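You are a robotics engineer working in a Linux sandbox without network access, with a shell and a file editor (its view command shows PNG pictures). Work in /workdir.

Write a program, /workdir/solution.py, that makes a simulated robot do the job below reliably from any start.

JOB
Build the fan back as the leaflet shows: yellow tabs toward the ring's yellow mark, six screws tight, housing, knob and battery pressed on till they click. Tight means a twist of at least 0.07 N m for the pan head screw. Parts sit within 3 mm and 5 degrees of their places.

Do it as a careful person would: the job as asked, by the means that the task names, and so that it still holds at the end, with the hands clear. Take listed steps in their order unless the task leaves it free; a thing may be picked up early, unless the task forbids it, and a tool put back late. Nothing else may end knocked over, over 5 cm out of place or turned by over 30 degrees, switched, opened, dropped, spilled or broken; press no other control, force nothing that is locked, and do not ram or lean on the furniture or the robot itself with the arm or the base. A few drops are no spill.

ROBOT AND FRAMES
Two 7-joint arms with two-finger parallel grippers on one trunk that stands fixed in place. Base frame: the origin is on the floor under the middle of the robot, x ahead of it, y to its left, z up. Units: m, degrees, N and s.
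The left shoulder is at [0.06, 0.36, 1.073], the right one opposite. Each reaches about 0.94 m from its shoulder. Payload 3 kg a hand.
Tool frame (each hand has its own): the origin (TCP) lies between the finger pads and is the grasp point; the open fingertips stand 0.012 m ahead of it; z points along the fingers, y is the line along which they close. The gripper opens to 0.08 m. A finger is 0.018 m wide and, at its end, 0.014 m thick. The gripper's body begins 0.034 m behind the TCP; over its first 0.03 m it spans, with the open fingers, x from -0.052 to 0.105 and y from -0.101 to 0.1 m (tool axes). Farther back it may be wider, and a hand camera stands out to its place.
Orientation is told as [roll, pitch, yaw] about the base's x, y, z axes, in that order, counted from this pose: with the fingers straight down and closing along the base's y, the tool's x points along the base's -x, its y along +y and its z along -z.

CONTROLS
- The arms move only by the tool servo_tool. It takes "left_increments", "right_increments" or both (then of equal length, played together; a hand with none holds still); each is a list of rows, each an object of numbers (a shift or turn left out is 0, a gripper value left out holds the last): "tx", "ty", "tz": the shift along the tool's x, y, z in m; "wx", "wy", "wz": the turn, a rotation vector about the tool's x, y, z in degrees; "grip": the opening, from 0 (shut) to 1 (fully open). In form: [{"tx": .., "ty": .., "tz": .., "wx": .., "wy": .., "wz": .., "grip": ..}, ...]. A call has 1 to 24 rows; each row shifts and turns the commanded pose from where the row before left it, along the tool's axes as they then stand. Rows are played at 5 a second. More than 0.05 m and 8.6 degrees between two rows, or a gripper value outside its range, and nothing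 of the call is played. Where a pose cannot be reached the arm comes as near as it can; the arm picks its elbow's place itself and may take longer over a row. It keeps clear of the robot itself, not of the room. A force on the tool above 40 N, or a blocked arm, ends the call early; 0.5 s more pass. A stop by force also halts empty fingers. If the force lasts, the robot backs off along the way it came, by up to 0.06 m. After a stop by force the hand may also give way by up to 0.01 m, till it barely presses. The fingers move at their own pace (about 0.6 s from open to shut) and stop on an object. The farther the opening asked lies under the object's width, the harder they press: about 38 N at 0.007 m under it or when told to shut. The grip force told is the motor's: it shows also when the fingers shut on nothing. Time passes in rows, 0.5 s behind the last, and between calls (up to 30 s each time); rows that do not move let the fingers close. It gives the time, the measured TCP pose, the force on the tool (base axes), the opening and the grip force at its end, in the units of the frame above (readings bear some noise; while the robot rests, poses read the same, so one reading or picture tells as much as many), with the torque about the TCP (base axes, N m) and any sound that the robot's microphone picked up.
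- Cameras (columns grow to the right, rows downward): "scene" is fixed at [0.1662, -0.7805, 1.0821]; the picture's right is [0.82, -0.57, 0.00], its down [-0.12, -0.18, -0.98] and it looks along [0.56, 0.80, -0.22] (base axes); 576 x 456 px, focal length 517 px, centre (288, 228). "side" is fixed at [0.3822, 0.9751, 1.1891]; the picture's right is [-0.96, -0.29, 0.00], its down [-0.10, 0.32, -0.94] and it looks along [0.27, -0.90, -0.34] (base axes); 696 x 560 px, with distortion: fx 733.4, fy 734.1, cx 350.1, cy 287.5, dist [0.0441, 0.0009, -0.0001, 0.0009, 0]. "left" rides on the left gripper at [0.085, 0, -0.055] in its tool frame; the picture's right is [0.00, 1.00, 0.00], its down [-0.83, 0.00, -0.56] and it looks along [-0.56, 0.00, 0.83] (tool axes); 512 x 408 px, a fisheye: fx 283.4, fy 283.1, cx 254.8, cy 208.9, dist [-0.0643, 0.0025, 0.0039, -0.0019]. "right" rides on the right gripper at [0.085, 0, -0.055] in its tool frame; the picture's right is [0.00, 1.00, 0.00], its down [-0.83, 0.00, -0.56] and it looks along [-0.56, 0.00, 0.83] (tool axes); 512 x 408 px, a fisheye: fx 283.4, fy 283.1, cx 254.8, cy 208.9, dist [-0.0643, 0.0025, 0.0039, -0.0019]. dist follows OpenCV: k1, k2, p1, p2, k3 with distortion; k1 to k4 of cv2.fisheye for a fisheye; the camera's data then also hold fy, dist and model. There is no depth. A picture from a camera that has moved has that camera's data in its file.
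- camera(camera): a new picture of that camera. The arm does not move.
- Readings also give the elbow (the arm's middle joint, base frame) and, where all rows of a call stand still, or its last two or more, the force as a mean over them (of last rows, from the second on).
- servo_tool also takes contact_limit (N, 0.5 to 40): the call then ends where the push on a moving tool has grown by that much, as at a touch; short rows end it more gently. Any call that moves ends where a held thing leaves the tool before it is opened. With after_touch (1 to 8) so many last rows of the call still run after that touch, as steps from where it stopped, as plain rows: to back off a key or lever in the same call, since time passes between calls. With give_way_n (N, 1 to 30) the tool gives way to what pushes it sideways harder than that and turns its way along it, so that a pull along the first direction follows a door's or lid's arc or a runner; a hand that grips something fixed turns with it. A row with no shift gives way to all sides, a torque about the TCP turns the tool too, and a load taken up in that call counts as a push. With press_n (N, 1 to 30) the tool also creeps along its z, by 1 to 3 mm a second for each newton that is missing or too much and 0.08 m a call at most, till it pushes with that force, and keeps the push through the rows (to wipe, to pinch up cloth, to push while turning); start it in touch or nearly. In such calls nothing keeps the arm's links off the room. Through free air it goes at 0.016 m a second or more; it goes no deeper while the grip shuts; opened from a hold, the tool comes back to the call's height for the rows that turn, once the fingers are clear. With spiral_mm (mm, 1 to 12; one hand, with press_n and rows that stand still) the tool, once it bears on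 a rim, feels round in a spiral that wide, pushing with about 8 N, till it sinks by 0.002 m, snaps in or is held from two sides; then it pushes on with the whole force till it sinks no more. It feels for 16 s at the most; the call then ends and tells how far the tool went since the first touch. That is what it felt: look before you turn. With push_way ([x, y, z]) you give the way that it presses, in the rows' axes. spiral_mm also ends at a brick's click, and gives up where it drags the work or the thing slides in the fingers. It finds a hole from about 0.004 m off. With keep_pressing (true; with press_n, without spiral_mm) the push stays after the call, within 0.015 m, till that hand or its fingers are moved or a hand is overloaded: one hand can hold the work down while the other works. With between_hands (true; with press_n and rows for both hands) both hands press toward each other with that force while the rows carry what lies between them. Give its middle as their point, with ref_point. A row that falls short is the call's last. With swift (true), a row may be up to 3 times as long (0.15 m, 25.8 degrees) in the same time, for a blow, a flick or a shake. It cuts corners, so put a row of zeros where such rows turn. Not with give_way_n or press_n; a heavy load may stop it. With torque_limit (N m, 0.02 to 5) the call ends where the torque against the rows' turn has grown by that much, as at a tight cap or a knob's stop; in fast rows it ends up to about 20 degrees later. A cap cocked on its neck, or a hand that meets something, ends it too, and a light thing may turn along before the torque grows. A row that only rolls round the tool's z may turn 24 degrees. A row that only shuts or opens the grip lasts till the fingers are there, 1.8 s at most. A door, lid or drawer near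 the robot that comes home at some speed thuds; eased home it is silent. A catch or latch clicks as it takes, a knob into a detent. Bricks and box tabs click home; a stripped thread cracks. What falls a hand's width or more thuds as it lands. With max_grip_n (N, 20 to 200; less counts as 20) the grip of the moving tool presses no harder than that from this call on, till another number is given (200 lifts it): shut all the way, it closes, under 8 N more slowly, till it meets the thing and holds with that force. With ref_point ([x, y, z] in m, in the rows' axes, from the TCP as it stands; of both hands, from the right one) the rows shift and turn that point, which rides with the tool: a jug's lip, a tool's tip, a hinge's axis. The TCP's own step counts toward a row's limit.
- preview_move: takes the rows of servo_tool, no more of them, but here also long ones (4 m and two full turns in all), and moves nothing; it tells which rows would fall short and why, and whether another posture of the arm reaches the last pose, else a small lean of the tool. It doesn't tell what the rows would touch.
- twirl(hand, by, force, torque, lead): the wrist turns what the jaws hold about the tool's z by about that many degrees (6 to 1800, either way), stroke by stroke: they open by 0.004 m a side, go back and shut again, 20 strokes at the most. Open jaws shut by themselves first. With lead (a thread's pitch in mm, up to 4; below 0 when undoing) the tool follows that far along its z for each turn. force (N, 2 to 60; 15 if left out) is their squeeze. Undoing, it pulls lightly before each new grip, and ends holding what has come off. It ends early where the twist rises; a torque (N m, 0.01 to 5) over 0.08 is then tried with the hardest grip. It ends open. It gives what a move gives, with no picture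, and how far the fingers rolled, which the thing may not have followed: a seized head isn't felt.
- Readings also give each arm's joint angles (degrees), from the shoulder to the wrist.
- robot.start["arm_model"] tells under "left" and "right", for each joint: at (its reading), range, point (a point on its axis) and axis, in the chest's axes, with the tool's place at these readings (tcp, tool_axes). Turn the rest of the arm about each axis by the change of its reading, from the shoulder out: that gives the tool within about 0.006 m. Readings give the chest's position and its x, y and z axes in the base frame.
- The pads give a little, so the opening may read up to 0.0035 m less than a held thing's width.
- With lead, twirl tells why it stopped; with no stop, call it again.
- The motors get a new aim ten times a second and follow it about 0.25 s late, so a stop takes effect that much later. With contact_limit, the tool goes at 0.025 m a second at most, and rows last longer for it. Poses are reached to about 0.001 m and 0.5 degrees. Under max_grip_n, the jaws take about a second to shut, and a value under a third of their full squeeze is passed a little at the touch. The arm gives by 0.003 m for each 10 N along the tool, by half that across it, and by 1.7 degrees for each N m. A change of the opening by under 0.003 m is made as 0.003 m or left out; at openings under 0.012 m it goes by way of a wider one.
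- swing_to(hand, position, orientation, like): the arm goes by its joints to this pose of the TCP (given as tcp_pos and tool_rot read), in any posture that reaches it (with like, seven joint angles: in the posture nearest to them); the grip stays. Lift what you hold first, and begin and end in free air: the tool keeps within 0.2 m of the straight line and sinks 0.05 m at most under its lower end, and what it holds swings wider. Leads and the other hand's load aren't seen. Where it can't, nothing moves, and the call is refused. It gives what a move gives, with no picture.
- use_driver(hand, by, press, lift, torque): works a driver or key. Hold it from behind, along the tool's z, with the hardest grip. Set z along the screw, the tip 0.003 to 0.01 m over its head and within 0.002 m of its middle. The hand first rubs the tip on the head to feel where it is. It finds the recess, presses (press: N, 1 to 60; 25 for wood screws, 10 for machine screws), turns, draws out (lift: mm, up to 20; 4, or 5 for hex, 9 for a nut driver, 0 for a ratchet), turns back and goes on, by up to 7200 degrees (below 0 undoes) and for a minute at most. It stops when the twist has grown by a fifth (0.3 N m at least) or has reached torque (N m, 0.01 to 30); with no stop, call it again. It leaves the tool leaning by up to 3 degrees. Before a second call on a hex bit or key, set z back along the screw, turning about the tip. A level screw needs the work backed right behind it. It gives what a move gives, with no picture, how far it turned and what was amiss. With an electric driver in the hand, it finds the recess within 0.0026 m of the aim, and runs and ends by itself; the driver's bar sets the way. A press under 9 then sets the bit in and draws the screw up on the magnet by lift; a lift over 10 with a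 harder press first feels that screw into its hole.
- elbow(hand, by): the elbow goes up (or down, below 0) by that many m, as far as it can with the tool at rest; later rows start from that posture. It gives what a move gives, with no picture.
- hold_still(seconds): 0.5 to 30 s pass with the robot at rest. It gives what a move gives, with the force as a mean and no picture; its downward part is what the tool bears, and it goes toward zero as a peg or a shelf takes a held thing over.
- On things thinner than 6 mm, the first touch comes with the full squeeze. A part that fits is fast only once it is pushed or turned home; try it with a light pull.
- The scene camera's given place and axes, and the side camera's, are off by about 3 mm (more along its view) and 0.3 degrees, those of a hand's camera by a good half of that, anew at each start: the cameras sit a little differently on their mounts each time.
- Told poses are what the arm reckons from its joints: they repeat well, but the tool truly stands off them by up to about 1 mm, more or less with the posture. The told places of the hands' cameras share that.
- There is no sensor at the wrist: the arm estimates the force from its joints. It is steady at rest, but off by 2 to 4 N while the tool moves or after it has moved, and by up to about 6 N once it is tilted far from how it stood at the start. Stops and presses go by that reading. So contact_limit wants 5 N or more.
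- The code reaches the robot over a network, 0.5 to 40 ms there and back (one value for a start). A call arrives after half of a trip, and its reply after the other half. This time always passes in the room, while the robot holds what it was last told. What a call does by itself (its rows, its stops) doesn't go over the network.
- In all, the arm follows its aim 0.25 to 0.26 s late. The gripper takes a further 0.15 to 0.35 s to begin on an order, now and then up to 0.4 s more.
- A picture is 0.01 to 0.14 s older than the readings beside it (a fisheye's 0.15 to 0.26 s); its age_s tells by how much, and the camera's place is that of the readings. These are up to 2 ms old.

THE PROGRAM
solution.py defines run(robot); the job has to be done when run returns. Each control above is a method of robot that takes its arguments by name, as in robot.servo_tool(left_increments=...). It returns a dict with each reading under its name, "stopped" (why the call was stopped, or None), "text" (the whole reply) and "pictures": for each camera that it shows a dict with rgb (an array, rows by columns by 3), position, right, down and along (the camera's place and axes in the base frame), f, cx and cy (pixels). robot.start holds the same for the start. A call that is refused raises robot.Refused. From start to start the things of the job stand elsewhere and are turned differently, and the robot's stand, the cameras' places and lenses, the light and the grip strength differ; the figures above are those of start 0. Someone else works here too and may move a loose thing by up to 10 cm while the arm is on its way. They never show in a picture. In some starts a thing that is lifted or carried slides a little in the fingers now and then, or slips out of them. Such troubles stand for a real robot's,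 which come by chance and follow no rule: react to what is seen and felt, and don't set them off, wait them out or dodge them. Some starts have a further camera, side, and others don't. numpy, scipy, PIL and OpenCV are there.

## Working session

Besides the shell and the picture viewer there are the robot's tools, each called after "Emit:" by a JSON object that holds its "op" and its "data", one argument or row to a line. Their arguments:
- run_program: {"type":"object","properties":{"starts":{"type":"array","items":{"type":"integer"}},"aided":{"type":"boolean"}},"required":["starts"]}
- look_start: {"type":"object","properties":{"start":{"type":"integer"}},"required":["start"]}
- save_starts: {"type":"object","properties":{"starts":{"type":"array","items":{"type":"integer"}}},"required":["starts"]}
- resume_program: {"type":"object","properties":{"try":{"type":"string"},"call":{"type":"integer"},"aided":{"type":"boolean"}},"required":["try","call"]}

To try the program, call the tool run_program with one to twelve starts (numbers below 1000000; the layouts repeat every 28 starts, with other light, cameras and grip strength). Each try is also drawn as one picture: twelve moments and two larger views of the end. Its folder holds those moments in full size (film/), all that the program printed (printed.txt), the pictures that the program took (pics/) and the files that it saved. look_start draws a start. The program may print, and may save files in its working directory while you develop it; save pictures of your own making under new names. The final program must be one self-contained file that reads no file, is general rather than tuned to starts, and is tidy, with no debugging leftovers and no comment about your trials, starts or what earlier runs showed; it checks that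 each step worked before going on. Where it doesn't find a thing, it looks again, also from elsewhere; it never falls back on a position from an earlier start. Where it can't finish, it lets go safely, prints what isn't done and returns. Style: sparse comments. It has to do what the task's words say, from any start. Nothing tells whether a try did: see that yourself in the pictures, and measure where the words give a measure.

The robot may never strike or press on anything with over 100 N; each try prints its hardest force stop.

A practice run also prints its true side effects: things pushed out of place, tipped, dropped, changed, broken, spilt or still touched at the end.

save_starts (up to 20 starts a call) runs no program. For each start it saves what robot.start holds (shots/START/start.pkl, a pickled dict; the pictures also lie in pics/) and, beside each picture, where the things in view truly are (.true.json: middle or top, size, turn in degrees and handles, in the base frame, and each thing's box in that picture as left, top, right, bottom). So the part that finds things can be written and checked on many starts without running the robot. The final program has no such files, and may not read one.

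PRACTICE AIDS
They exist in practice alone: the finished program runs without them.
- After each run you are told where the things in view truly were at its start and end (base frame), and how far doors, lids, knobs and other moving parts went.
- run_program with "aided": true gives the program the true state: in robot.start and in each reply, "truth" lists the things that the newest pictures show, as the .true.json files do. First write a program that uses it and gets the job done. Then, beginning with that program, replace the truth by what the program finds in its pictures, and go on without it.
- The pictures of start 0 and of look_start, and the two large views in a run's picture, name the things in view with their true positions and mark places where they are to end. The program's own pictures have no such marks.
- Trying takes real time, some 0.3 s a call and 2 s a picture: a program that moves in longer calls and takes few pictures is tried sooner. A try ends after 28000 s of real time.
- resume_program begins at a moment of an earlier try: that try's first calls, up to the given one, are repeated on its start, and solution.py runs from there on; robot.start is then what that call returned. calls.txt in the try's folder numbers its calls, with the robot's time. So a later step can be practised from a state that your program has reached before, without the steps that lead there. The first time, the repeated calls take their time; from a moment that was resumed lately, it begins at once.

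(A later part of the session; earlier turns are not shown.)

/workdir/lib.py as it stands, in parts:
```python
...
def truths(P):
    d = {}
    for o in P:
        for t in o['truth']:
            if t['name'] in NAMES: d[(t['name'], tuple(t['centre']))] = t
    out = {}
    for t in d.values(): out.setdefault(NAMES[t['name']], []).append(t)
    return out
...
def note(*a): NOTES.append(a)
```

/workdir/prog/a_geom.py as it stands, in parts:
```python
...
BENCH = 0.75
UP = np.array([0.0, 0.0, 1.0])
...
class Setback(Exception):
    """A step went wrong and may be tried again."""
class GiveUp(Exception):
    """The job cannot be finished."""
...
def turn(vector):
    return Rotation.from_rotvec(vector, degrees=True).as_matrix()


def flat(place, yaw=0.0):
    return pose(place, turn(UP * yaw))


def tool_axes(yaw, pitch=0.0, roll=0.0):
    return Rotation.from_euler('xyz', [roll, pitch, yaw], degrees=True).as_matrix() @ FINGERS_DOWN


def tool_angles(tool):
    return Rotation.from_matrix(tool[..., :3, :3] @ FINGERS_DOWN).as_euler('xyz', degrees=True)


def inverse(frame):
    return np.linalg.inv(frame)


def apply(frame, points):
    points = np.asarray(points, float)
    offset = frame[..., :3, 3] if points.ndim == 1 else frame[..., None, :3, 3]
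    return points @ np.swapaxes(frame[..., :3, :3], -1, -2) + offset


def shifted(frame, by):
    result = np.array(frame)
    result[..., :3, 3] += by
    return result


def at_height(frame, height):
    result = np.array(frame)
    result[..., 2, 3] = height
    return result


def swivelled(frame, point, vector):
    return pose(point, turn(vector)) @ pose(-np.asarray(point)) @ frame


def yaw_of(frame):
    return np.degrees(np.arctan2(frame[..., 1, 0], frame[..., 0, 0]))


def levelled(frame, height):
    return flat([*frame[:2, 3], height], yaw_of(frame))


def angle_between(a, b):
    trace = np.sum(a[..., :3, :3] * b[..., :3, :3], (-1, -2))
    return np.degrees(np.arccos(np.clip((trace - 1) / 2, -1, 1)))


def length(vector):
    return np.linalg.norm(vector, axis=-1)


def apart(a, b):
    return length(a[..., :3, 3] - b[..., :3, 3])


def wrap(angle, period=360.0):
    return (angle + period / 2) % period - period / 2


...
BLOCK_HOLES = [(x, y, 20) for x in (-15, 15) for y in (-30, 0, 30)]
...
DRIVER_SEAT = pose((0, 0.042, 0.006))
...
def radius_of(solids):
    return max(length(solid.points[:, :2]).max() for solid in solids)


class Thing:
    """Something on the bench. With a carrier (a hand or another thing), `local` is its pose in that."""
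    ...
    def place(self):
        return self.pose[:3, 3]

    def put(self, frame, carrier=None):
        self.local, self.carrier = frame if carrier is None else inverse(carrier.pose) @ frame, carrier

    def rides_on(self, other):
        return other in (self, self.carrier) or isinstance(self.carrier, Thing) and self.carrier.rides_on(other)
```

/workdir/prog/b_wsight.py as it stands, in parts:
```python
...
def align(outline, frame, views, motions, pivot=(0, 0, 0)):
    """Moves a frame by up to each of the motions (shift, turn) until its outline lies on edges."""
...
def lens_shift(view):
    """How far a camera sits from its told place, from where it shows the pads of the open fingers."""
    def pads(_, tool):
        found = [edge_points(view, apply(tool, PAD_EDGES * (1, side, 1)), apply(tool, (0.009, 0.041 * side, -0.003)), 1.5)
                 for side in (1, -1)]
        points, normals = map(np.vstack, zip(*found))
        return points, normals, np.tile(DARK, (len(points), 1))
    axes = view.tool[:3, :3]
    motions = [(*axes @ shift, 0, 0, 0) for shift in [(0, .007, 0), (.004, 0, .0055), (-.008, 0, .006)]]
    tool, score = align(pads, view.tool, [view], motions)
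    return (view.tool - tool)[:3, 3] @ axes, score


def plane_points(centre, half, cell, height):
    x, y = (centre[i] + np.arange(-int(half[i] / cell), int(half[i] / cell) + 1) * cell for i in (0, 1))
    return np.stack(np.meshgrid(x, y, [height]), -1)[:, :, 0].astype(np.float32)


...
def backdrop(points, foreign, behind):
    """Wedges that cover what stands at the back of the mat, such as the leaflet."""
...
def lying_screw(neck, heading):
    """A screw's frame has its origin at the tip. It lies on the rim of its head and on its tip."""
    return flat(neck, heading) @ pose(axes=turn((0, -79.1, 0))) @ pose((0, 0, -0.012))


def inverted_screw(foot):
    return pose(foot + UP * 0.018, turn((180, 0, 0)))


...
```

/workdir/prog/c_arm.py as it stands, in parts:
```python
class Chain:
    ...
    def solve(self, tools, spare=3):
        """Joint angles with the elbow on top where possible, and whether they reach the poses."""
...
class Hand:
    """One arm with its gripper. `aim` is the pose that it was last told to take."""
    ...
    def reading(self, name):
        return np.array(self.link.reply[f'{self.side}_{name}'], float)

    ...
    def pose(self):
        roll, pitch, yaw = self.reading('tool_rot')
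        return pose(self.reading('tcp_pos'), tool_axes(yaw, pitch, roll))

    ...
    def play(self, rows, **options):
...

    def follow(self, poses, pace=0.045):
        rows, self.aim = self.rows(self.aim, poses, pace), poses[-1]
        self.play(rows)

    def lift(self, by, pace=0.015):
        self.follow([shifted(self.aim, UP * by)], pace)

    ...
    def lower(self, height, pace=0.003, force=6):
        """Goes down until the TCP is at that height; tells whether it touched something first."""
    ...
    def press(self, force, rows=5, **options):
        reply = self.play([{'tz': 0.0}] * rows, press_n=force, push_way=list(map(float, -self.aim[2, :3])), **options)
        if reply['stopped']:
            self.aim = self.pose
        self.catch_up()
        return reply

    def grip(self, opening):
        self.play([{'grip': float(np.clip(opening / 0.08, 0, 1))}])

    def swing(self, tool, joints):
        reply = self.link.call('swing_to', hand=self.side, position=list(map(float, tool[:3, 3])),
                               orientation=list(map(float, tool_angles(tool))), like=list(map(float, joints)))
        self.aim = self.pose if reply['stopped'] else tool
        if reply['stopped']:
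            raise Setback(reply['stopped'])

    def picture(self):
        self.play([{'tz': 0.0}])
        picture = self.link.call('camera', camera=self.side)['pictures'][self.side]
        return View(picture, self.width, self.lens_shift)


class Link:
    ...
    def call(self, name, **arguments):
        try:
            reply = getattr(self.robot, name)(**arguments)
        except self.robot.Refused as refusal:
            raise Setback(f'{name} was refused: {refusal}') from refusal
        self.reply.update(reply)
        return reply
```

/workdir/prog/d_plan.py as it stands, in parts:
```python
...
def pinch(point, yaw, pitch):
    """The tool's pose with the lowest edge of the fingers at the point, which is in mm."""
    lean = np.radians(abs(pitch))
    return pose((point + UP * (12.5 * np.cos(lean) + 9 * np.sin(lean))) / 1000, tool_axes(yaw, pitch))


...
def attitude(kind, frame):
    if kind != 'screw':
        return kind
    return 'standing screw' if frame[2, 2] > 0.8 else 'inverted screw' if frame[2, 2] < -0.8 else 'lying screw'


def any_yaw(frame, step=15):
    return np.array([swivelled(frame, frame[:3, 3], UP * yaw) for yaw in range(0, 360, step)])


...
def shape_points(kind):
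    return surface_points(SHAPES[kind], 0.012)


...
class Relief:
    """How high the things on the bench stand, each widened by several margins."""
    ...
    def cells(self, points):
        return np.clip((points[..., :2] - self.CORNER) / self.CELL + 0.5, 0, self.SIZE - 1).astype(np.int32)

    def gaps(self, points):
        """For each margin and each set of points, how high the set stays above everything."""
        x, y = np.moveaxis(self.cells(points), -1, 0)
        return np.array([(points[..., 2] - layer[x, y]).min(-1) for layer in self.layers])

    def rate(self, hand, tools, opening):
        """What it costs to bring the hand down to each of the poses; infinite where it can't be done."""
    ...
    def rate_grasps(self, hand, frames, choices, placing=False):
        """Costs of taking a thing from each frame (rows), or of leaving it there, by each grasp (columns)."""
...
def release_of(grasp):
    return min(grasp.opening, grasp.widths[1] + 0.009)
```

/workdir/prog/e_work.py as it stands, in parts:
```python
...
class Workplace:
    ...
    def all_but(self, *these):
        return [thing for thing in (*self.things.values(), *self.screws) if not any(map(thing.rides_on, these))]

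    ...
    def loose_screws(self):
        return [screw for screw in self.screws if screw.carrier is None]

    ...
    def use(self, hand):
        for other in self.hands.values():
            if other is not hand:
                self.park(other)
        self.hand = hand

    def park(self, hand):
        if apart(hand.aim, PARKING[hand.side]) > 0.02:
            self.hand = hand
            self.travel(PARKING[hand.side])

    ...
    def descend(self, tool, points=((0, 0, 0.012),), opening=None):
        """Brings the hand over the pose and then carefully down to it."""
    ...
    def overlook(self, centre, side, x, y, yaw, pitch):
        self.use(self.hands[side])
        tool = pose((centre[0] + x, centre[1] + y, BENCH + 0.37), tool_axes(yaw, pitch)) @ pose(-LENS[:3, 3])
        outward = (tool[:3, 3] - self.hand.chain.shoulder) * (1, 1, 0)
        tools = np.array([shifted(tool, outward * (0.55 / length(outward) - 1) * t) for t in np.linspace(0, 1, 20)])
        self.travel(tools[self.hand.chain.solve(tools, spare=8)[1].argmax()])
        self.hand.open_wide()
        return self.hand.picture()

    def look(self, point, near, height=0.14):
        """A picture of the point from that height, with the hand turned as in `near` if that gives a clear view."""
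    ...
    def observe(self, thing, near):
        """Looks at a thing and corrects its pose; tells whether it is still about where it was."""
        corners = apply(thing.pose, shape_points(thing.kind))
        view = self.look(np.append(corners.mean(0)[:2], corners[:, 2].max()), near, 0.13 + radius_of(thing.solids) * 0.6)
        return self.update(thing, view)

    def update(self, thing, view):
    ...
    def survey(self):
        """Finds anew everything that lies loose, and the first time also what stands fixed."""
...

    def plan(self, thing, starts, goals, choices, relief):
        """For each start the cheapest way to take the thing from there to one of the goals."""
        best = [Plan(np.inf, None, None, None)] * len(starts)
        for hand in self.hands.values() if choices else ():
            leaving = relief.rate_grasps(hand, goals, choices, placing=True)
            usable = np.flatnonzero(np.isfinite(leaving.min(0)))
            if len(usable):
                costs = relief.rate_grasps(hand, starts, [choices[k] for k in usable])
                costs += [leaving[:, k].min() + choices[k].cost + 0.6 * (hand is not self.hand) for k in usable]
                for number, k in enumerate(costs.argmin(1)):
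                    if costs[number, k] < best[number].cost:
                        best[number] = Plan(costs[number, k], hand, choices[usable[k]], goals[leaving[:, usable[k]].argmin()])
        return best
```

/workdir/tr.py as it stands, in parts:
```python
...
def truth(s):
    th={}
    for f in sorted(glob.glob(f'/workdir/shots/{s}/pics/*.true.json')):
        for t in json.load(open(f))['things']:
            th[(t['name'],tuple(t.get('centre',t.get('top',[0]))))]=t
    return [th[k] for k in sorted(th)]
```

```bash
cd /workdir && python - <<'E'
s=open('prog/c_arm.py').read()
a=s.index("    def follow("); b=s.index("    def lift(")
s=s[:a]+'''    def follow(self, poses, pace=0.045, onward=()):
        rows = self.rows(self.aim, poses, pace) + self.rows(poses[-1], onward)
        self.aim = [*poses, *onward][-1]
        self.play(rows)

'''+s[b:]
a=s.index("    def swing("); b=s.index("    def picture(")
s=s[:a]+'''    def open_wide(self):
        if self.width < 0.078:
            self.grip(0.08)

    def straighten(self):
        """Gives the arm the posture that was planned for its pose."""
        joints = self.chain.solve(self.aim[None], spare=0)[0][0]
        note('drift', joints - self.reading('joint angles'))
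        if np.abs(joints - self.reading('joint angles')).max() > 15:
            reply = self.link.call('swing_to', hand=self.side, position=self.aim[:3, 3].tolist(),
                                   orientation=tool_angles(self.aim).tolist(), like=joints.tolist())
            if reply['stopped']:
                self.aim = self.pose
                raise Setback(reply['stopped'])

'''+s[b:]
s=s.replace("list(map(float, -self.aim[2, :3]))","(-self.aim[2, :3]).tolist()")
open('prog/c_arm.py','w').write(s)
s=open('prog/b_wsight.py').read()
s=s.replace("""    tool, score = align(pads, view.tool, [view], motions)
    return (view.tool - tool)[:3, 3] @ axes, score
""","""    return (view.tool - align(pads, view.tool, [view], motions)[0])[:3, 3] @ axes
""")
open('prog/b_wsight.py','w').write(s)
s=open('prog/e_work.py').read()
s=s.replace("""            hand.open_wide()
            hand.lens_shift""","""            hand.lift(max(BENCH + 0.33 - hand.aim[2, 3], 0))
            hand.open_wide()
            hand.lens_shift""")
s+='''
    def free_places(self, thing, relief):
        """For each of some free spots on the mat, the nearest and roomiest first, the poses the thing can rest in."""
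        x, y = np.moveaxis(relief.cells(self.floor), -1, 0)
        room = ndimage.distance_transform_edt(relief.layers[0][x, y] < BENCH + 0.001) * 0.005
        room[ndimage.distance_transform_edt(~self.foreign) * 0.005 < max(radius_of(thing.solids), 0.035)] = 0
        costs = length(self.floor - (thing.place + self['block'].place) / 2) - 2.5 * np.minimum(room, 0.09)
        costs[room < radius_of(thing.solids) * 0.8 + 0.02] = np.inf
        for _ in range(30):
            if np.isfinite(costs.min()):
                spot = self.floor.reshape(-1, 3)[costs.argmin()]
                costs[length(self.floor - spot) < 0.04] = np.inf
                places = any_yaw(lying_screw(spot + UP * 0.0041, 0) if thing.kind == 'screw' else pose(spot), 30)
                places = places[relief.gaps(apply(places, shape_points(thing.kind)))[2] > -0.001]
                if len(places):
                    yield places

    def direct(self, thing, goals):
        choices = GRASPS[attitude(thing.kind, thing.pose)]
        return self.plan(thing, thing.pose[None], goals, choices, Relief(self.all_but(thing)))[0]

    def detour(self, thing, goals):
        """The first leg of the cheapest way to a goal by way of a new grasp on the mat."""
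        relief, name = Relief(self.all_but(thing)), attitude(thing.kind, thing.pose)
        choices = (GRASPS | ROUGH_GRASPS)[name]
        taking = np.min([relief.rate_grasps(hand, thing.pose[None], choices)[0] for hand in self.hands.values()], 0)
        choices = [choices[k] for k in np.argsort(taking + [grasp.cost for grasp in choices])[:8] if taking[k] < np.inf]
        best = Plan(np.inf, None, None, None)
        for number, places in enumerate(self.free_places(thing, relief) if choices else ()):
            onward = self.plan(thing, places, goals, GRASPS[attitude(thing.kind, places[0])], relief)
            for k in np.argsort([leg.cost for leg in onward])[:3]:
                if onward[k].cost < best.cost:
                    leg = self.plan(thing, thing.pose[None], places[k:k + 1], choices, relief)[0]
                    if leg.cost + onward[k].cost + number / 20 < best.cost:
                        best = leg._replace(cost=leg.cost + onward[k].cost + number / 20)
            if best.cost < taking.min() + 1.5 + number / 4:
                break
        return best
'''
s=s.replace("def plan(self, thing, starts","def plan(self, starts").replace("self.plan(thing, ","self.plan(")
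open('prog/e_work.py','w').write(s)
E
cat > prog/f_job.py <<'E'


# What each part is mounted on, and its pose in that.
SEATS = {
    'guard': ('ring', pose((0, 0, 0.023))), 'handle': ('guard', pose((-0.08, 0, 0.07))),
    'housing': ('guard', pose((0.014, 0, 0.0585))), 'knob': ('housing', pose((-0.036, 0, 0.024))),
    'battery': ('housing', pose((0.021, 0, 0.024))),
}
# The mouths of the screw holes in the guard's frame.
RING_HOLES = [(x, y, 0.0065) for x, y in product((0.0919, -0.0919), repeat=2)]
HANDLE_HOLES = [(-0.07, y, 0.0723) for y in (-0.045, 0.045)]
STANDING_DEPTH, TIGHT_DEPTH = 0.008, 0.012


class Job(Workplace):
    def __init__(self, robot):
        super().__init__(robot)
        self.seated, self.tight, self.mounted = {}, set(), set()
        self.outdated = False

    def build(self):
        self.attempt(self.find_ring)
        self.attempt(self.survey)
        while self.loose_screws():
            self.attempt(self.stand_screw)
        self.attempt(self.mount, 'guard')
        self.fasten(RING_HOLES)
        self.attempt(self.present, HANDLE_HOLES)
        self.attempt(self.mount, 'handle')
        self.fasten(HANDLE_HOLES)
        self.attempt(self.turn_fan, 0)
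        for name in ('housing', 'knob', 'battery'):
            self.attempt(self.mount, name)

    def left_to_do(self):
        names = [name for name in SEATS if name not in self.mounted]
        return names + [f'{6 - len(self.tight)} of the screws'] * (len(self.tight) < 6)

    def attempt(self, step, *arguments):
        for number in range(6):
            try:
                if number:
                    self.recover()
                note('step', step.__name__, arguments)
                return step(*arguments)
            except Setback as setback:
                print(f'{step.__name__}: {setback}')
        raise GiveUp(f'{step.__name__} keeps failing')

    def recover(self):
        hand, load = self.hand, self.load()
        if load is not None and hand.width < hand.grasp.widths[0]:
            load.put(load.pose)
            load, self.outdated = None, True
        if load is None:
            hand.grip(hand.width + 0.01)
        hand.lift(0.03)
        if load is not None:
            self.put_away(load)
        if self.outdated:
            self.survey()
            self.outdated = False

    # Taking and leaving things

    def fetch(self, thing, goals):
        """Takes the thing in a grasp that suits one of the goals, setting it down on the way if need be."""
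        for _ in range(7):
            plan = direct = self.direct(thing, goals)
            if direct.cost > 5 and thing.carrier is None and thing.kind != 'driver':
                detour = self.detour(thing, goals)
                plan = detour if detour.cost + 2.5 < direct.cost else direct
            note('plan', thing, plan, plan is direct)
            if plan.hand is None:
                break
            if self.pick_up(thing, plan):
                if plan is direct:
                    return
                self.set_down(thing, plan.goal)
        self.outdated = True
        raise Setback(f'no grasp suits the {thing.kind}')

    def pick_up(self, thing, plan):
        """False if the last look shows that the plan no longer holds."""
        hand, grasp = plan.hand, plan.grasp
        self.use(hand)
        planned, on_floor = thing.pose @ grasp.before, thing in self.loose_screws()
        if thing.kind == 'driver':
            self.update(self['stand'], self.look(apply(thing.pose, (0, 0, 0.22)), planned, 0.06))
            thing.put(levelled(self['stand'].pose @ DRIVER_SEAT, thing.place[2]))
        elif not self.observe(thing, planned):
            if thing.carrier is self['block']:
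                self.screws.remove(thing)
            self.outdated = True
            raise Setback(f'the {thing.kind} is not where it was')
        tool = thing.pose @ grasp.before
        if apart(tool, planned) > 0.012 or angle_between(tool, planned) > 20 or np.isinf(
                Relief(self.all_but(thing)).rate(hand, tool[None], grasp.opening)[0]):
            return False
        self.descend(shifted(tool, UP * 0.002 * on_floor), opening=grasp.opening)
        if on_floor:
            hand.lower(tool[2, 3] - 0.0025, 0.001, 5)
            hand.follow([shifted(at_height(hand.aim, hand.pose[2, 3]), UP * 0.0002)])
        hand.grip(0)
        note('gripped', thing, grasp)
        if not grasp.widths[0] < hand.width < grasp.widths[1]:
            raise Setback(f'the grasp on the {thing.kind} failed')
        thing.local, thing.carrier, hand.grasp = inverse(grasp.after), hand, grasp
        hand.lift(0.075 if thing.kind == 'driver' else 0.02, 0.01)
        self.check_hold()
        return True

    def check_hold(self):
        if self.hand.width < self.hand.grasp.widths[0]:
            raise Setback(f'the {self.load().kind} slipped out')

    def choose(self, thing, goals):
        """The index of the goal that suits the grasp on the thing best."""
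        costs = Relief(self.all_but(thing)).rate(self.hand, goals @ inverse(thing.local), release_of(self.hand.grasp))
        if np.isinf(costs.min()):
            raise Setback(f'the {thing.kind} cannot be taken to its place')
        return np.argmin(costs + angle_between(goals, thing.pose) / 400)

    def bring(self, thing, goal, gap):
        size = radius_of(thing.solids) / 2
        self.descend(shifted(goal @ inverse(thing.local), UP * gap), apply(thing.local, [(size, 0, 0), (-size, 0, 0)]))
        self.check_hold()
        note('brought', thing, goal)

    def sink(self, thing, goal, beyond=0.002, pace=0.002):
        """Lowers a held thing till it touches; tells how far it stays above the goal."""
        self.hand.lower((goal @ inverse(thing.local))[2, 3] - beyond, pace)
        note('sunk', thing, goal)
        return (thing.pose - goal)[2, 3]

    def feel_in(self, thing, goal, force, spiral):
        """Pushes a held thing down, feeling round for the way in; tells how far it stays above the goal."""
        self.hand.press(force, spiral_mm=spiral)
        note('felt', thing, goal)
        return (thing.pose - goal)[2, 3]

    def let_go(self, thing, frame, carrier=None):
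        self.check_hold()
        self.hand.grip(release_of(self.hand.grasp))
        thing.put(frame, carrier)
        self.hand.lift(0.045 if thing.kind == 'driver' else 0.025, 0.012)

    def set_down(self, thing, goal):
        self.bring(thing, goal, 0.004)
        if self.sink(thing, goal) > 0.004:
            raise Setback(f'the {thing.kind} does not reach the mat')
        self.let_go(thing, goal)

    def put_away(self, thing):
        if thing.kind == 'driver':
            return self.return_driver()
        if self['ring'].rides_on(thing):
            return self.lower_fan(180 * round(wrap(yaw_of(thing.pose) - yaw_of(self['jig'].pose)) / 180))
        relief = Relief(self.all_but(thing))
        for places in self.free_places(thing, relief):
            held = places if attitude(thing.kind, thing.local) == thing.kind else np.array(
                [pinch((*place[:2, 3] * 1000, BENCH * 1000 + 9), yaw_of(place), 20) @ thing.local for place in places])
            costs = relief.rate(self.hand, held @ inverse(thing.local), release_of(self.hand.grasp))
            if costs.min() < 4:
                self.bring(thing, held[costs.argmin()], 0.004)
                self.sink(thing, held[costs.argmin()], 0.012)
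                return self.let_go(thing, places[costs.argmin()])
        raise Setback(f'there is no room for the {thing.kind}')

    # Screws

    def stand_screw(self):
        """Stands a loose screw in the block, where it can be taken by its head."""
        block = self['block']
        holes = [np.array(hole) / 1000 for hole in BLOCK_HOLES]
        holes = [hole for hole in holes
                 if all(length((screw.local[:3, 3] - hole)[:2]) > 0.01 for screw in self.screws if screw.carrier is block)]
        seats = np.vstack([any_yaw(pose(hole - UP * 0.0035), 20) for hole in holes])
        screw = min(self.loose_screws(), key=lambda loose: min(self.direct(loose, block.pose @ seats).cost, 9)
                    + apart(loose.pose, block.pose))
        self.fetch(screw, block.pose @ seats)
        seat = seats[self.choose(screw, block.pose @ seats)]
        self.insert(screw, block, seat, 0.0035)
        if not self.observe(screw, self.hand.aim):
            self.screws.remove(screw)
            self.outdated = True
            raise Setback('the screw does not stand in the block')

    def insert(self, screw, base, seat, depth):
        goal = base.pose @ seat
        self.bring(screw, goal, depth + 0.0025)
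        if self.sink(screw, goal, 0.0035 - depth, 0.001) > depth - 0.0025:
            self.feel_in(screw, goal, 5, 4)
        if self.sink(screw, goal, 0.0015, 0.0015) > max(depth - 0.005, 0.0015):
            raise Setback('the screw did not find the hole')
        self.let_go(screw, shifted(goal, UP * (depth - STANDING_DEPTH)), base)

    def hole_seats(self, hole):
        return any_yaw(pose(hole - UP * 0.007))

    def seat_screw(self, hole):
        if self.loose_screws():
            self.stand_screw()
        guard, seats = self['guard'], self.hole_seats(hole)
        screw = min((screw for screw in self.screws if screw.carrier is self['block']),
                    key=lambda standing: self.direct(standing, guard.pose @ seats).cost)
        self.fetch(screw, guard.pose @ seats)
        seat = seats[self.choose(screw, guard.pose @ seats)]
        self.update(guard, self.look(apply(guard.pose, hole), guard.pose @ seat @ inverse(screw.local), 0.16))
        self.insert(screw, guard, seat, 0.007)
        self.observe(screw, self.hand.aim)
        self.seated[hole] = screw

    def driver_goals(self, guard_pose, hole):
        return any_yaw(pose(apply(guard_pose, hole) + UP * 0.005))

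    def reachable(self, hole, guard_pose):
        """Whether a screw can be put into the hole and driven, with the guard in that pose."""
        guard = self['guard']
        actual, guard.local = guard.local, inverse(guard.carrier.pose) @ guard_pose
        relief, guard.local = Relief(self.all_but(self['driver'], *self.screws)), actual
        seating = self.plan((self['block'].pose @ pose((0, 0, 0.012)))[None], guard_pose @ self.hole_seats(hole),
                            GRASPS['standing screw'], relief)[0]
        driving = self.plan(self['driver'].pose[None], self.driver_goals(guard_pose, hole), GRASPS['driver'], relief)[0]
        note('reach', hole, seating.cost, driving.cost)
        return seating.cost < 8 and driving.cost < 6

    def fasten(self, holes):
        while holes := [hole for hole in holes if hole not in self.tight]:
            near = [hole for hole in holes if self.reachable(hole, self['guard'].pose)]
            if not near:
                self.attempt(self.present, holes)
            for hole in near or holes:
                self.attempt(self.seat_screw, hole)
            for hole in near or holes:
                self.attempt(self.tighten, hole)
            self.attempt(self.return_driver)

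    def tighten(self, hole):
        driver, guard = self['driver'], self['guard']
        if driver.carrier is None:
            self.fetch(driver, self.driver_goals(guard.pose, hole))
        hand, goals = self.hand, self.driver_goals(guard.pose, hole)
        goal = goals[self.choose(driver, goals)]
        self.bring(driver, goal, 0.009)
        note('picture', 'tip', hand.picture())
        self.sink(driver, goal, 0)
        for _ in range(6):
            clicked = 'click' in hand.press(14, 8)['text']
            note('driven', driver, goal)
            if clicked:
                break
        above = driver.place[2] - apply(guard.pose, hole)[2]
        hand.follow([swivelled(hand.aim, driver.place, UP * 4)])
        hand.lift(0.015, 0.005)
        if not clicked or above > 0.0055:
            raise Setback('the screw is not tight')
        self.seated[hole].local = pose(hole - UP * TIGHT_DEPTH)
        self.tight.add(hole)
        self['ring'].put(guard.pose @ inverse(SEATS['guard'][1]), guard)

    def return_driver(self):
        driver, goal = self['driver'], self['stand'].pose @ DRIVER_SEAT
        if driver.carrier is not None:
            self.bring(driver, goal, 0.068)
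            if self.sink(driver, goal, -0.05) > 0.055:
                self.feel_in(driver, goal, 6, 7)
            if self.sink(driver, goal, 0.003, 0.005) > 0.01:
                raise Setback('the driver does not go into its stand')
            self.let_go(driver, goal)

    # The fan and its parts

    def fan_pose(self, yaw):
        return self['jig'].pose @ flat((0, 0, 0.012), yaw) @ SEATS['guard'][1]

    def present(self, holes):
        """Turns the fan round in its jig if the holes are out of reach."""
        for yaw in sorted((0, 180), key=lambda yaw: angle_between(self.fan_pose(yaw), self['guard'].pose)):
            if self.tight and all(self.reachable(hole, self.fan_pose(yaw)) for hole in holes):
                return self.turn_fan(yaw)
        raise GiveUp('a screw hole is out of reach')

    def turn_fan(self, yaw):
        guard, goal = self['guard'], self.fan_pose(yaw)
        if angle_between(goal, guard.pose) > 90:
            choices = [grasp for grasp in GRASPS['guard'] if 'handle' not in self.mounted or grasp.before[0, 0] > 0.5]
            plan = self.plan(guard.pose[None], goal[None], choices, Relief(self.all_but(guard)))[0]
            note('plan', guard, plan, True)
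            if plan.hand is None or not self.pick_up(guard, plan):
                raise Setback('no grasp suits the fan')
            self.lower_fan(yaw)

    def lower_fan(self, yaw):
        guard, goal = self['guard'], self.fan_pose(yaw)
        self.bring(guard, goal, 0.022)
        self.nestle(guard, goal)
        self.let_go(guard, goal, self['jig'])
        self.observe(guard, self.hand.aim)

    def nestle(self, thing, goal):
        if self.sink(thing, goal) > 0.0015:
            self.feel_in(thing, goal, 6, 3)
            if self.sink(thing, goal) > 0.0018:
                raise Setback(f'the {thing.kind} does not sit down')

    def mount(self, name):
        part, base, seat = self[name], self[SEATS[name][0]], SEATS[name][1]
        seats = any_yaw(seat) if name == 'knob' else seat[None]
        if name == 'guard':
            self.update(base, self.overlook(base.place, 'left', -0.05, 0, 0, 10))
            self['jig'].put(at_height(base.pose, BENCH))
        self.fetch(part, base.pose @ seats)
        seat = seats[self.choose(part, base.pose @ seats)]
        tool = base.pose @ seat @ inverse(part.local)
        view = self.look(tool[:3, 3], tool, 0.13)
        self.update(base, view)
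        goal = base.pose @ seat
        self.bring(part, goal, 0.019 if name == 'housing' else 0.012)
        if name in ('guard', 'handle'):
            self.nestle(part, goal)
        else:
            self.snap_on(part, goal)
        self.let_go(part, goal, self['jig'] if name == 'guard' else base)
        self.observe(part, self.hand.aim)
        self.mounted.add(name)

    def snap_on(self, part, goal):
        self.sink(part, goal, 0)
        for force in (28, 30, 30):
            self.feel_in(part, goal, force, 4)
            if 'heard: snap' in self.link.reply['text']:
                return
        raise Setback(f'the {part.kind} did not click')


def run(robot):
    job = Job(robot)
    try:
        job.build()
    except GiveUp as reason:
        print(f'Stopped, since {reason}. Not done: {", ".join(job.left_to_do())}.')
        job.outdated = False
        job.recover()
    for hand in job.hands.values():
        job.park(hand)
E
python - <<'E'
import pickle,glob
P=pickle.load(open('/workdir/runs/020_start49/survey.pkl','rb'))
for t in P[0]['truth']:
    if t['name'][:3] in('pan','ele','sho','dom','con','rib','sma','rim'): print({k:v for k,v in t.items() if k!='box'})
E
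grep -h -o "stopped in row.*" runs/0*/printed.txt | sed 's/[0-9.]\+/N/g' | cut -c1-200 | sort | uniq -c
```

```text
{'name': 'domed wire guard', 'centre': [0.644, 0.405, 0.787], 'size': [0.241, 0.241, 0.074], 'yaw': 2.0, 'tilt': 0, 'foot_top_z': [0.75, 0.824]}
{'name': 'short carry handle', 'centre': [0.685, -0.124, 0.773], 'size': [0.04, 0.112, 0.046], 'yaw': -84.0, 'tilt': 0, 'foot_top_z': [0.75, 0.796]}
{'name': 'pan head screw', 'centre': [0.485, -0.121, 0.754], 'size': [0.009, 0.009, 0.018], 'yaw': -177.0, 'tilt': 79, 'foot_top_z': [0.747, 0.76]}
{'name': 'pan head screw', 'centre': [0.436, -0.244, 0.754], 'size': [0.009, 0.009, 0.018], 'yaw': 49.0, 'tilt': 79, 'foot_top_z': [0.747, 0.76]}
{'name': 'pan head screw', 'centre': [0.662, -0.173, 0.754], 'size': [0.009, 0.009, 0.018], 'yaw': -20.0, 'tilt': 79, 'foot_top_z': [0.747, 0.76]}
{'name': 'pan head screw', 'centre': [0.507, -0.16, 0.754], 'size': [0.009, 0.009, 0.018], 'yaw': -160.0, 'tilt': 79, 'foot_top_z': [0.747, 0.76]}
{'name': 'pan head screw', 'centre': [0.455, -0.063, 0.759], 'size': [0.009, 0.009, 0.018], 'yaw': -144.0, 'tilt': 180, 'foot_top_z': [0.75, 0.768]}
{'name': 'pan head screw', 'centre': [0.769, -0.142, 0.754], 'size': [0.009, 0.009, 0.018], 'yaw': -138.0, 'tilt': 79, 'foot_top_z': [0.747, 0.76]}
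{'name': 'control housing', 'centre': [0.626, -0.308, 0.766], 'size': [0.11, 0.056, 0.033], 'yaw': -104.0, 'tilt': 0, 'foot_top_z': [0.75, 0.783]}
{'name': 'ribbed speed knob', 'centre': [0.505, -0.203, 0.758], 'size': [0.024, 0.023, 0.017], 'yaw': -30.0, 'tilt': 0, 'foot_top_z': [0.75, 0.767]}
{'name': 'small battery', 'centre': [0.502, -0.327, 0.772], 'size': [0.065, 0.051, 0.044], 'yaw': 70.0, 'tilt': 0, 'foot_top_z': [0.75, 0.794]}
{'name': 'electric cross screwdriver', 'centre': [0.729, -0.233, 0.909], 'size': [0.042, 0.042, 0.134], 'yaw': -90.0, 'tilt': 0, 'foot_top_z': [0.842, 0.976]}
{'name': 'rim ring', 'centre': [0.605, 0.1, 0.778], 'size': [0.276, 0.302, 0.032], 'yaw': -90.0, 'tilt': 0, 'foot_top_z': [0.762, 0.794]}
{'name': 'electric cross screwdriver shaft', 'centre': [0.73, -0.233, 0.805], 'moves': 'turns', 'axis': [-0.01, 0.0, 1.0], 'pivot': [0.73, -0.233, 0.756], 'now': -0.0, 'shut_open': [0.0, 360.0]}
      2 stopped in row N (left hand): TOUCH
     24 stopped in row N (right hand): TOUCH
      5 stopped in row N (right hand): it sank and bears again, or is held from two sides; the commanded pose is now the measured one
      5 stopped in row N (right hand): the force on the tool changed by as much as was asked; the commanded pose now lies on the row's line, as far along as the tool got
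      4 stopped in row N (right hand): the force on the tool passed its limit at N N (the readings are from after the stop); the commanded pose is now the measured one
      1 stopped in row N (right hand): the force on the tool passed its limit at N N (the readings are from after the stop); the commanded pose is now the measured one t N []
      1 stopped in row N (right hand): the held thing left the tool; the commanded pose is now the measured one
```

```bash
cd /workdir && cat > dry.py <<'E'
from lib import *
import lib, tr, types
class Fake:
    class Refused(Exception): pass
    def __init__(s,start): s.start=start; s.t=0; s.calls=0; s.short=0
    def setp(s,h,T):
        q,ok=h.chain.solve(T[None],spare=0); s.short+=not ok[0]
        s.T[h.side]=T
        return {h.side+'_tcp_pos':T[:3,3],h.side+'_tool_rot':tool_angles(T),h.side+'_joint angles':q[0],'stopped':None,'text':'heard: snap click'}
    def servo_tool(s,**k):
        side='left' if 'left_increments' in k else 'right'; h=s.job.hands[side]; T=s.T[side]; o={}
        for r in k[side+'_increments']:
            T=T@pose([r.get(a,0) for a in('tx','ty','tz')],turn([r.get(a,0) for a in('wx','wy','wz')])); s.t+=.2
            if 'grip' in r: o[side+'_width']=r['grip']*.08 or s.w; s.t+=.8
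        s.t+=.5; s.calls+=1
        return {**s.setp(h,T),**o}
    def swing_to(s,hand,position,orientation,like):
        s.t+=2; return s.setp(s.job.hands[hand],pose(position,tool_axes(*orientation[::-1])))
def dry(n,seed=0):
    rng=np.random.default_rng(n+100*seed)
    st=pickle.load(open(f'shots/{n}/start.pkl','rb')); T=truths([{'truth':tr.truth(n)}]); R=Fake(st); J=Job(R); R.job=J; R.T={k:h.pose for k,h in J.hands.items()}
    C=np.array(T['ring'][0]['centre']); C[2]=BENCH; log=[]
    def nt(*a):
        if a[0]=='plan':
            p=a[2]; log.append('%s%s%s%.1f'%('' if a[3] else '~',attitude(a[1].kind,a[1].pose)[:2],p.hand.side[0].upper() if p.hand else '-',p.cost))
            if p.grasp: R.w=np.mean(p.grasp.widths)
    lib.note=nt; lib.print=lambda *a:log.append('['+' '.join(a)+']')
    Hand.picture=lambda s:None
    J.update=lambda *a:True
    def fr(): J.things.update(ring=Thing('ring',flat(C+UP*.012,-90)),jig=Thing('jig',flat(C,-90)))
    def sv():
        for stop in PART_SEARCH[0]: J.overlook(C,*stop)
        if 'stand' in J.things: return
        S=flat(C+(.125,-.375,0)); J.things.update(stand=Thing('stand',S),driver=Thing('driver',S@DRIVER_SEAT),block=Thing('block',flat(C+(-.03,-.235,0))))
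        for k in PARTS: J.things[k]=Thing(k,flat([*T[k][0]['centre'][:2],BENCH],T[k][0]['yaw']) if k in T else flat(C+(-.15,-.53,0)))
        J.screws=[Thing('screw',inverted_screw(np.array([*t['centre'][:2],BENCH])) if t['tilt']>150 else lying_screw(np.array([*t['centre'][:2],.7541]),rng.uniform(0,360))) for t in T['screw']]
        while len(J.screws)<6: J.screws.append(Thing('screw',lying_screw(C+(-.05+.04*(len(J.screws)-4),-.55,.0041),rng.uniform(0,360))))
        J.floor=plane_points(C,(.45,.7),.005,BENCH); d=J.floor-C
        far=max(.2,max(t.place[0]-C[0]+radius_of(t.solids)+.02 for t in J.all_but() if -.25<t.place[1]-C[1]<.25 and t.kind not in('jig','ring')))
        J.foreign=(d[...,0]<-.225)|(d[...,1]<-.6)|(d[...,1]>.6)|(d[...,0]>.4)|((d[...,0]>far)&(abs(d[...,1])<.22))
        J.things['backdrop']=Thing('backdrop',np.eye(4),backdrop(J.floor,J.foreign,C[0]+.16))
    fr.__name__='find_ring'; J.find_ring=fr; J.survey=sv
    t=time.time()
    try: J.build()
    except GiveUp as e: log.append('GIVEUP '+str(e))
    return '%d %s cpu %ds sim %ds calls %d short %d: %s'%(n,C[:2],time.time()-t,R.t,R.calls,R.short,' '.join(log)[:700])
if __name__=='__main__':
    from multiprocessing import Pool
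    ns=[int(a) for a in sys.argv[1:]] or range(28)
    if len(ns)==1:
        import cProfile,pstats; p=cProfile.Profile(); print(p.runcall(dry,ns[0])); pstats.Stats(p).sort_stats('cumtime').print_stats(22)
    else:
        for r in Pool(2).imap(dry,ns): print(r,flush=True)
E
export OMP_NUM_THREADS=1 OPENBLAS_NUM_THREADS=1; timeout 550 python dry.py 17 2>&1 | cut -c1-900
```

```text
17 [0.555 0.05 ] cpu 22s sim 400s calls 219 short 0: lyR0.0 ~lyR2.0 lyR0.2 ~lyR1.8 lyR0.3 ~lyR0.9 lyR0.8 ly-inf [stand_screw: no grasp suits the screw] ly-inf [stand_screw: no grasp suits the screw] ly-inf [stand_screw: no grasp suits the screw] ly-inf [stand_screw: no grasp suits the screw] ly-inf [stand_screw: no grasp suits the screw] ly-inf [stand_screw: no grasp suits the screw] GIVEUP stand_screw keeps failing
         10486802 function calls (10485869 primitive calls) in 22.598 seconds

   Ordered by: cumulative time
   List reduced from 460 to 22 due to restriction <22>

   ncalls  tottime  percall  cumtime  percall filename:lineno(function)
        1    0.000    0.000   22.598   22.598 /workdir/dry.py:19(dry)
        1    0.000    0.000   22.593   22.593 /workdir/v/whole.py:1248(build)
        7    0.000    0.000   22.593    3.228 /workdir/v/whole.py:1266(attempt)
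       10    0.001    0.000   14.846    1.485 /workdir/v/whole.py:1399(stand_screw)
      152    2.810    0.018   10.081    0.066 /workdir/v/whole.py:892(__init__)
       78    0.047    0.001    9.920    0.127 /workdir/v/whole.py:1028(travel)
       10    0.005    0.001    8.654    0.865 /workdir/v/whole.py:1293(fetch)
        6    0.001    0.000    7.717    1.286 /workdir/dry.py:31(sv)
       48    0.003    0.000    7.688    0.160 /workdir/v/whole.py:1056(overlook)
     1065    0.964    0.001    7.366    0.007 /workdir/v/whole.py:655(solve)
      510    0.040    0.000    7.008    0.014 /workdir/v/whole.py:919(rate)
        5    0.000    0.000    6.730    1.346 /workdir/v/whole.py:1277(recover)
      242    0.014    0.000    6.475    0.027 /workdir/v/whole.py:935(rate_grasps)
       43    0.025    0.001    6.156    0.143 /workdir/v/whole.py:1207(direct)
      608    5.449    0.009    5.449    0.009 {dilate}
       57    0.004    0.000    4.607    0.081 /workdir/v/whole.py:1177(plan)
  252/162    0.000    0.000    4.232    0.026 {built-in method builtins.min}
       30    0.000    0.000    4.232    0.141 /workdir/v/whole.py:1406(<lambda>)
       78    0.165    0.002    4.155    0.053 /workdir/v/whole.py:946(route)
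    13891    1.212    0.000    3.927    0.000 /workdir/v/whole.py:643(forward)
        9    0.001    0.000    3.887    0.432 /workdir/v/whole.py:1211(detour)
     3347    1.555    0.000    2.680    0.001 /workdir/v/whole.py:914(gaps)
```

```bash
cd /workdir && python - <<'E'
s=open('prog/f_job.py').read()
a=s.index("    def fetch("); b=s.index("    def pick_up(")
s=s[:a]+'''    def next_move(self, candidates, goals):
        """One of the candidates, a plan for it, and whether that plan leads straight to a goal."""
        ranked = sorted(((thing, self.direct(thing, goals)) for thing in candidates),
                        key=lambda pair: min(pair[1].cost, 9) + apart(pair[0].pose, goals[0]))
        for thing, direct in ranked:
            if direct.cost > 5 and thing.carrier is None and thing.kind != 'driver':
                detour = self.detour(thing, goals)
                if detour.cost + 2.5 < direct.cost:
                    return thing, detour, False
            if direct.hand:
                return thing, direct, True
        self.outdated = True
        raise Setback(f'no grasp suits the {candidates[0].kind}')

    def fetch(self, candidates, goals):
        """Takes one of the candidates in a grasp that suits a goal, setting it down on the way if need be."""
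        for _ in range(8):
            thing, plan, straight = self.next_move(candidates, goals)
            note('plan', thing, plan, straight)
            if self.pick_up(thing, plan):
                if straight:
                    return thing
                self.set_down(thing, plan.goal)
        raise Setback(f'the {candidates[0].kind} never came to lie well')

'''+s[b:]
s=s.replace("""        screw = min(self.loose_screws(), key=lambda loose: min(self.direct(loose, block.pose @ seats).cost, 9)
                    + apart(loose.pose, block.pose))
        self.fetch(screw, block.pose @ seats)
""","""        screw = self.fetch(self.loose_screws(), block.pose @ seats)
""").replace("""        screw = min((screw for screw in self.screws if screw.carrier is self['block']),
                    key=lambda standing: self.direct(standing, guard.pose @ seats).cost)
        self.fetch(screw, guard.pose @ seats)
""","""        screw = self.fetch([screw for screw in self.screws if screw.carrier is self['block']], guard.pose @ seats)
""").replace("self.fetch(driver,","self.fetch([driver],").replace("self.fetch(part,","self.fetch([part],")
open('prog/f_job.py','w').write(s)
s=open('dry.py').read()
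s=s.replace("lib.print=lambda *a:log.append('['+' '.join(a)+']')","""
    def pr(*a):
        log.append('['+' '.join(a)+']')
        for t in J.loose_screws():
            c=Relief(J.all_but(t)).rate_grasps(J.hands['right'],t.pose[None],ROUGH_GRASPS[attitude('screw',t.pose)]); log.append('%s n=%d'%((t.place-C)[:2].round(3),np.isfinite(c).sum()))
        raise GiveUp('')
    lib.print=pr""")
open('dry.py','w').write(s)
E
export OMP_NUM_THREADS=1 OPENBLAS_NUM_THREADS=1; timeout 570 python dry.py 2>&1 | cut -c1-420
```

```text
0 [0.755 0.1  ] cpu 44s sim 627s calls 365 short 0: lyR0.2 lyR0.3 lyL0.6 ~lyR0.8 lyR0.0 ~lyR1.0 lyR0.5 ~lyR1.0 lyR0.5 guL0.0 stR1.6 stL5.9 drR0.6 guL0.6 stL2.0 stR3.7 drR0.0 [mount: no grasp suits the handle] GIVEUP 
1 [0.755 0.05 ] cpu 44s sim 646s calls 377 short 0: lyR0.0 lyR1.8 ~lyR1.1 lyR0.2 ~lyR1.3 lyR0.9 ~lyR0.5 lyR0.5 ~lyR0.9 lyR0.5 guL0.0 stR2.6 stR2.9 drR0.0 guL0.6 stR2.6 stR4.0 drR0.0 [mount: no grasp suits the handle] GIVEUP 
2 [0.605 0.1  ] cpu 56s sim 873s calls 514 short 0: lyR0.0 ~lyR3.1 lyR0.8 ~lyR2.5 lyR0.8 ~lyR0.8 lyL0.7 ~lyR4.2 lyL2.1 ~lyR3.6 lyR2.4 guL0.0 stL1.2 stL1.1 stL2.9 stR3.4 drR0.0 haR0.8 stR0.8 stR0.7 drR0.0 hoR0.1 knR0.1 baR0.0
3 [0.755 0.   ] cpu 58s sim 959s calls 569 short 0: lyL1.5 ~lyR1.8 lyR0.0 ~lyR1.3 lyR0.9 ~lyR0.6 lyR0.5 ~lyR0.6 lyR0.5 ~lyR3.9 lyR2.4 guL0.0 stR1.6 stR2.9 drR0.0 guR0.0 stR1.1 stR4.5 drR0.0 ~haR4.7 haR0.0 stR1.2 stR0.7 drR0.0 guR1.6 hoR0.8 knR0.5 baR0.0
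4 [0.805 0.1  ] cpu 22s sim 414s calls 243 short 0: lyR0.0 lyR1.4 lyR2.3 ~lyR1.8 lyR0.1 ~lyR0.6 lyR0.5 ~lyR1.3 lyR0.5 guL0.0 stR1.6 drR0.0 GIVEUP a screw hole is out of reach
5 [0.605 0.1  ] cpu 10s sim 158s calls 95 short 0: lyR0.0 ~lyR0.0 lyR0.0 ~lyR1.0 lyR0.0 [stand_screw: there is no way for the right arm] [-0.133 -0.326] n=72 [ 0.054 -0.174] n=9 [ 0.189 -0.123] n=4 GIVEUP 
6 [0.705 0.1  ] cpu 65s sim 887s calls 519 short 0: lyR0.2 ~lyR2.1 lyR0.0 ~lyR0.8 lyR0.0 ~lyR0.1 lyR0.0 ~lyR0.6 lyR0.1 ~lyR0.7 lyR0.5 guL0.0 stL2.5 stR3.4 drR0.0 guR0.0 stR2.0 stR2.9 drR0.0 haR0.8 stR0.7 stR0.7 drR0.0 guL1.0 hoR1.4 [mount: no grasp suits the knob] GIVEUP 
7 [0.805 0.1  ] cpu 34s sim 436s calls 257 short 0: lyR0.8 lyR0.9 ~lyR0.4 lyR0.3 ~lyR2.2 lyR0.5 ~lyR0.8 lyR0.8 ~lyR2.6 lyR1.4 guL0.0 stR1.6 drR0.0 GIVEUP a screw hole is out of reach
8 [0.455 0.05 ] cpu 22s sim 259s calls 150 short 0: lyR0.0 lyL0.8 lyR1.7 ~lyR1.6 lyR1.1 ~lyL4.5 lyL2.1 [stand_screw: no grasp suits the screw] [ 0.175 -0.249] n=0 GIVEUP 
9 [0.705 0.   ] cpu 19s sim 219s calls 125 short 0: ~lyR1.0 lyR0.8 ~lyR3.3 lyL0.7 ~lyR1.2 lyR0.0 [stand_screw: no grasp suits the screw] [-0.11  -0.152] n=0 [ 0.171 -0.167] n=0 [ 0.181 -0.119] n=0 GIVEUP 
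10 [0.805 0.1  ] cpu 35s sim 471s calls 277 short 0: lyR0.2 ~lyR0.8 lyR0.2 ~lyR1.9 lyR0.5 ~lyR2.2 lyR0.8 ~lyR1.1 lyR0.8 ~lyR3.1 lyR2.4 guL0.0 stR1.6 drR0.0 GIVEUP a screw hole is out of reach
11 [0.655 0.15 ] cpu 46s sim 645s calls 383 short 0: lyL0.8 lyR3.0 ~lyR0.9 lyR0.1 ~lyR0.3 lyR0.2 ~lyR3.4 lyL1.1 ~lyL1.5 lyR1.4 guL0.0 stL1.9 stL1.1 stR3.5 drR0.1 guR0.0 stR2.8 drR0.1 [mount: no grasp suits the handle] GIVEUP 
12 [0.755 0.05 ] cpu 22s sim 289s calls 179 short 0: lyR0.0 ~lyR1.5 lyR0.2 ~lyR0.0 lyR0.0 ~lyR1.7 lyR0.3 ~lyR1.0 lyR0.8 [stand_screw: no grasp suits the screw] [ 0.146 -0.216] n=0 GIVEUP 
13 [0.755 0.1  ] cpu 50s sim 642s calls 377 short 0: lyR0.0 lyR0.0 ~lyR0.2 lyR0.1 ~lyR0.2 lyR0.1 ~lyR0.9 lyR0.3 ~lyR1.6 lyR1.5 guL0.0 stR1.6 stL6.6 drR0.6 guL0.6 stL2.0 stR3.7 drR0.0 [mount: no grasp suits the handle] GIVEUP 
14 [0.555 0.05 ] cpu 45s sim 612s calls 379 short 0: ~lyR1.0 lyR0.0 ~lyR3.0 lyR0.0 ~lyR0.1 lyR0.0 ~lyR1.2 lyR1.2 ~lyR1.5 lyR0.5 ~lyR4.8 lyR1.8 guL0.0 stL2.1 stL1.9 stL2.9 stR3.4 drR0.0 [mount: no grasp suits the handle] GIVEUP 
15 [0.605 0.2  ] cpu 23s sim 313s calls 183 short 0: lyR0.2 ~lyR0.1 lyR0.1 ~lyL2.8 lyR0.9 ~lyL4.7 lyL0.8 ~lyL2.4 lyR2.0 [stand_screw: no grasp suits the screw] [ 0.019 -0.503] n=72 GIVEUP 
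16 [0.705 0.1  ] cpu 42s sim 639s calls 378 short 0: lyR0.2 lyR0.2 ~lyR1.7 lyR0.8 ~lyR0.9 lyR0.4 ~lyR1.1 lyR0.3 ~lyR0.5 lyR0.5 guL0.0 stL2.3 stR3.5 drR0.0 guR0.0 stR2.0 stR2.9 drR0.0 [mount: no grasp suits the handle] GIVEUP 
17 [0.555 0.05 ] cpu 19s sim 237s calls 140 short 0: lyR0.0 ~lyR1.7 lyR0.2 ~lyR2.0 lyR0.1 ~lyR0.9 lyR0.8 [stand_screw: no grasp suits the screw] [ 0.176 -0.178] n=0 [ 0.176 -0.08 ] n=0 GIVEUP 
18 [0.655 0.   ] cpu 54s sim 706s calls 418 short 0: lyR0.0 lyL0.6 lyL0.5 lyR1.2 ~lyR1.0 lyR1.0 ~lyR3.6 lyR1.1 guL0.0 stR1.6 stR0.9 stL3.9 stR3.4 drR0.1 haR2.6 stR0.7 stR0.7 drR0.1 hoR0.8 [mount: no grasp suits the knob] GIVEUP 
19 [0.705 0.1  ] cpu 22s sim 236s calls 140 short 0: lyR0.5 ~lyR5.5 lyR0.0 ~lyR0.7 lyR0.1 ~lyR0.3 lyR0.3 [stand_screw: no grasp suits the screw] [ 0.077 -0.168] n=0 [ 0.16  -0.169] n=0 GIVEUP 
20 [ 0.655 -0.05 ] cpu 21s sim 261s calls 149 short 0: lyR0.9 lyR1.5 lyL2.3 ~lyL1.1 lyL0.8 ~lyR1.6 lyR0.2 [stand_screw: no grasp suits the screw] [ 0.164 -0.242] n=0 GIVEUP 
21 [0.605 0.1  ] cpu 13s sim 158s calls 96 short 0: lyR0.2 ~lyR0.1 lyR0.0 ~lyR0.2 lyR0.2 [stand_screw: there is no way for the right arm] [-0.15  -0.163] n=4 [ 0.067 -0.266] n=3 [ 0.156 -0.251] n=0 GIVEUP 
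22 [0.705 0.   ] cpu 21s sim 299s calls 178 short 0: lyR0.2 ~lyR0.2 lyR0.0 ~lyR0.7 lyR0.2 ~lyR0.2 lyR0.2 ~lyR1.0 lyR0.6 [stand_screw: no grasp suits the screw] [-0.049 -0.163] n=0 GIVEUP 
23 [0.605 0.1  ] cpu 24s sim 255s calls 158 short 0: ~lyR0.3 lyR0.0 ~lyR0.2 lyR0.0 ~lyR0.0 lyR0.0 ~lyR0.7 lyL0.7 [stand_screw: no grasp suits the screw] [ 0.115 -0.257] n=0 [ 0.173 -0.23 ] n=0 GIVEUP 
24 [ 0.655 -0.05 ] cpu 24s sim 263s calls 162 short 0: lyR2.4 lyR2.4 ~lyR0.1 lyR0.0 ~lyR0.7 lyR0.6 ~lyR3.1 lyR0.8 [stand_screw: no grasp suits the screw] [-0.062 -0.164] n=0 GIVEUP 
25 [0.755 0.   ] cpu 61s sim 908s calls 535 short 0: lyR0.0 ~lyR0.0 lyR0.0 ~lyR2.5 lyR0.0 ~lyR1.4 lyR0.1 ~lyR1.2 lyR0.5 ~lyR2.1 lyR1.5 guL0.0 stR1.6 stR2.9 drR0.0 guR0.0 stR1.1 stR4.5 drR0.0 haR0.0 stR1.3 stR0.7 drR0.0 guR1.5 hoR1.6 knR0.9 [mount: no grasp suits the battery] GIVEUP 
26 [0.655 0.1  ] cpu 39s sim 603s calls 362 short 0: lyR0.8 ~lyR1.0 lyR0.5 ~lyR1.1 lyR0.5 ~lyR1.0 lyR0.7 ~lyR0.8 lyR0.7 ~lyR2.4 lyR2.4 guL0.0 stL1.4 stL1.1 stL2.8 stR3.4 drR0.0 [mount: no grasp suits the handle] GIVEUP 
```

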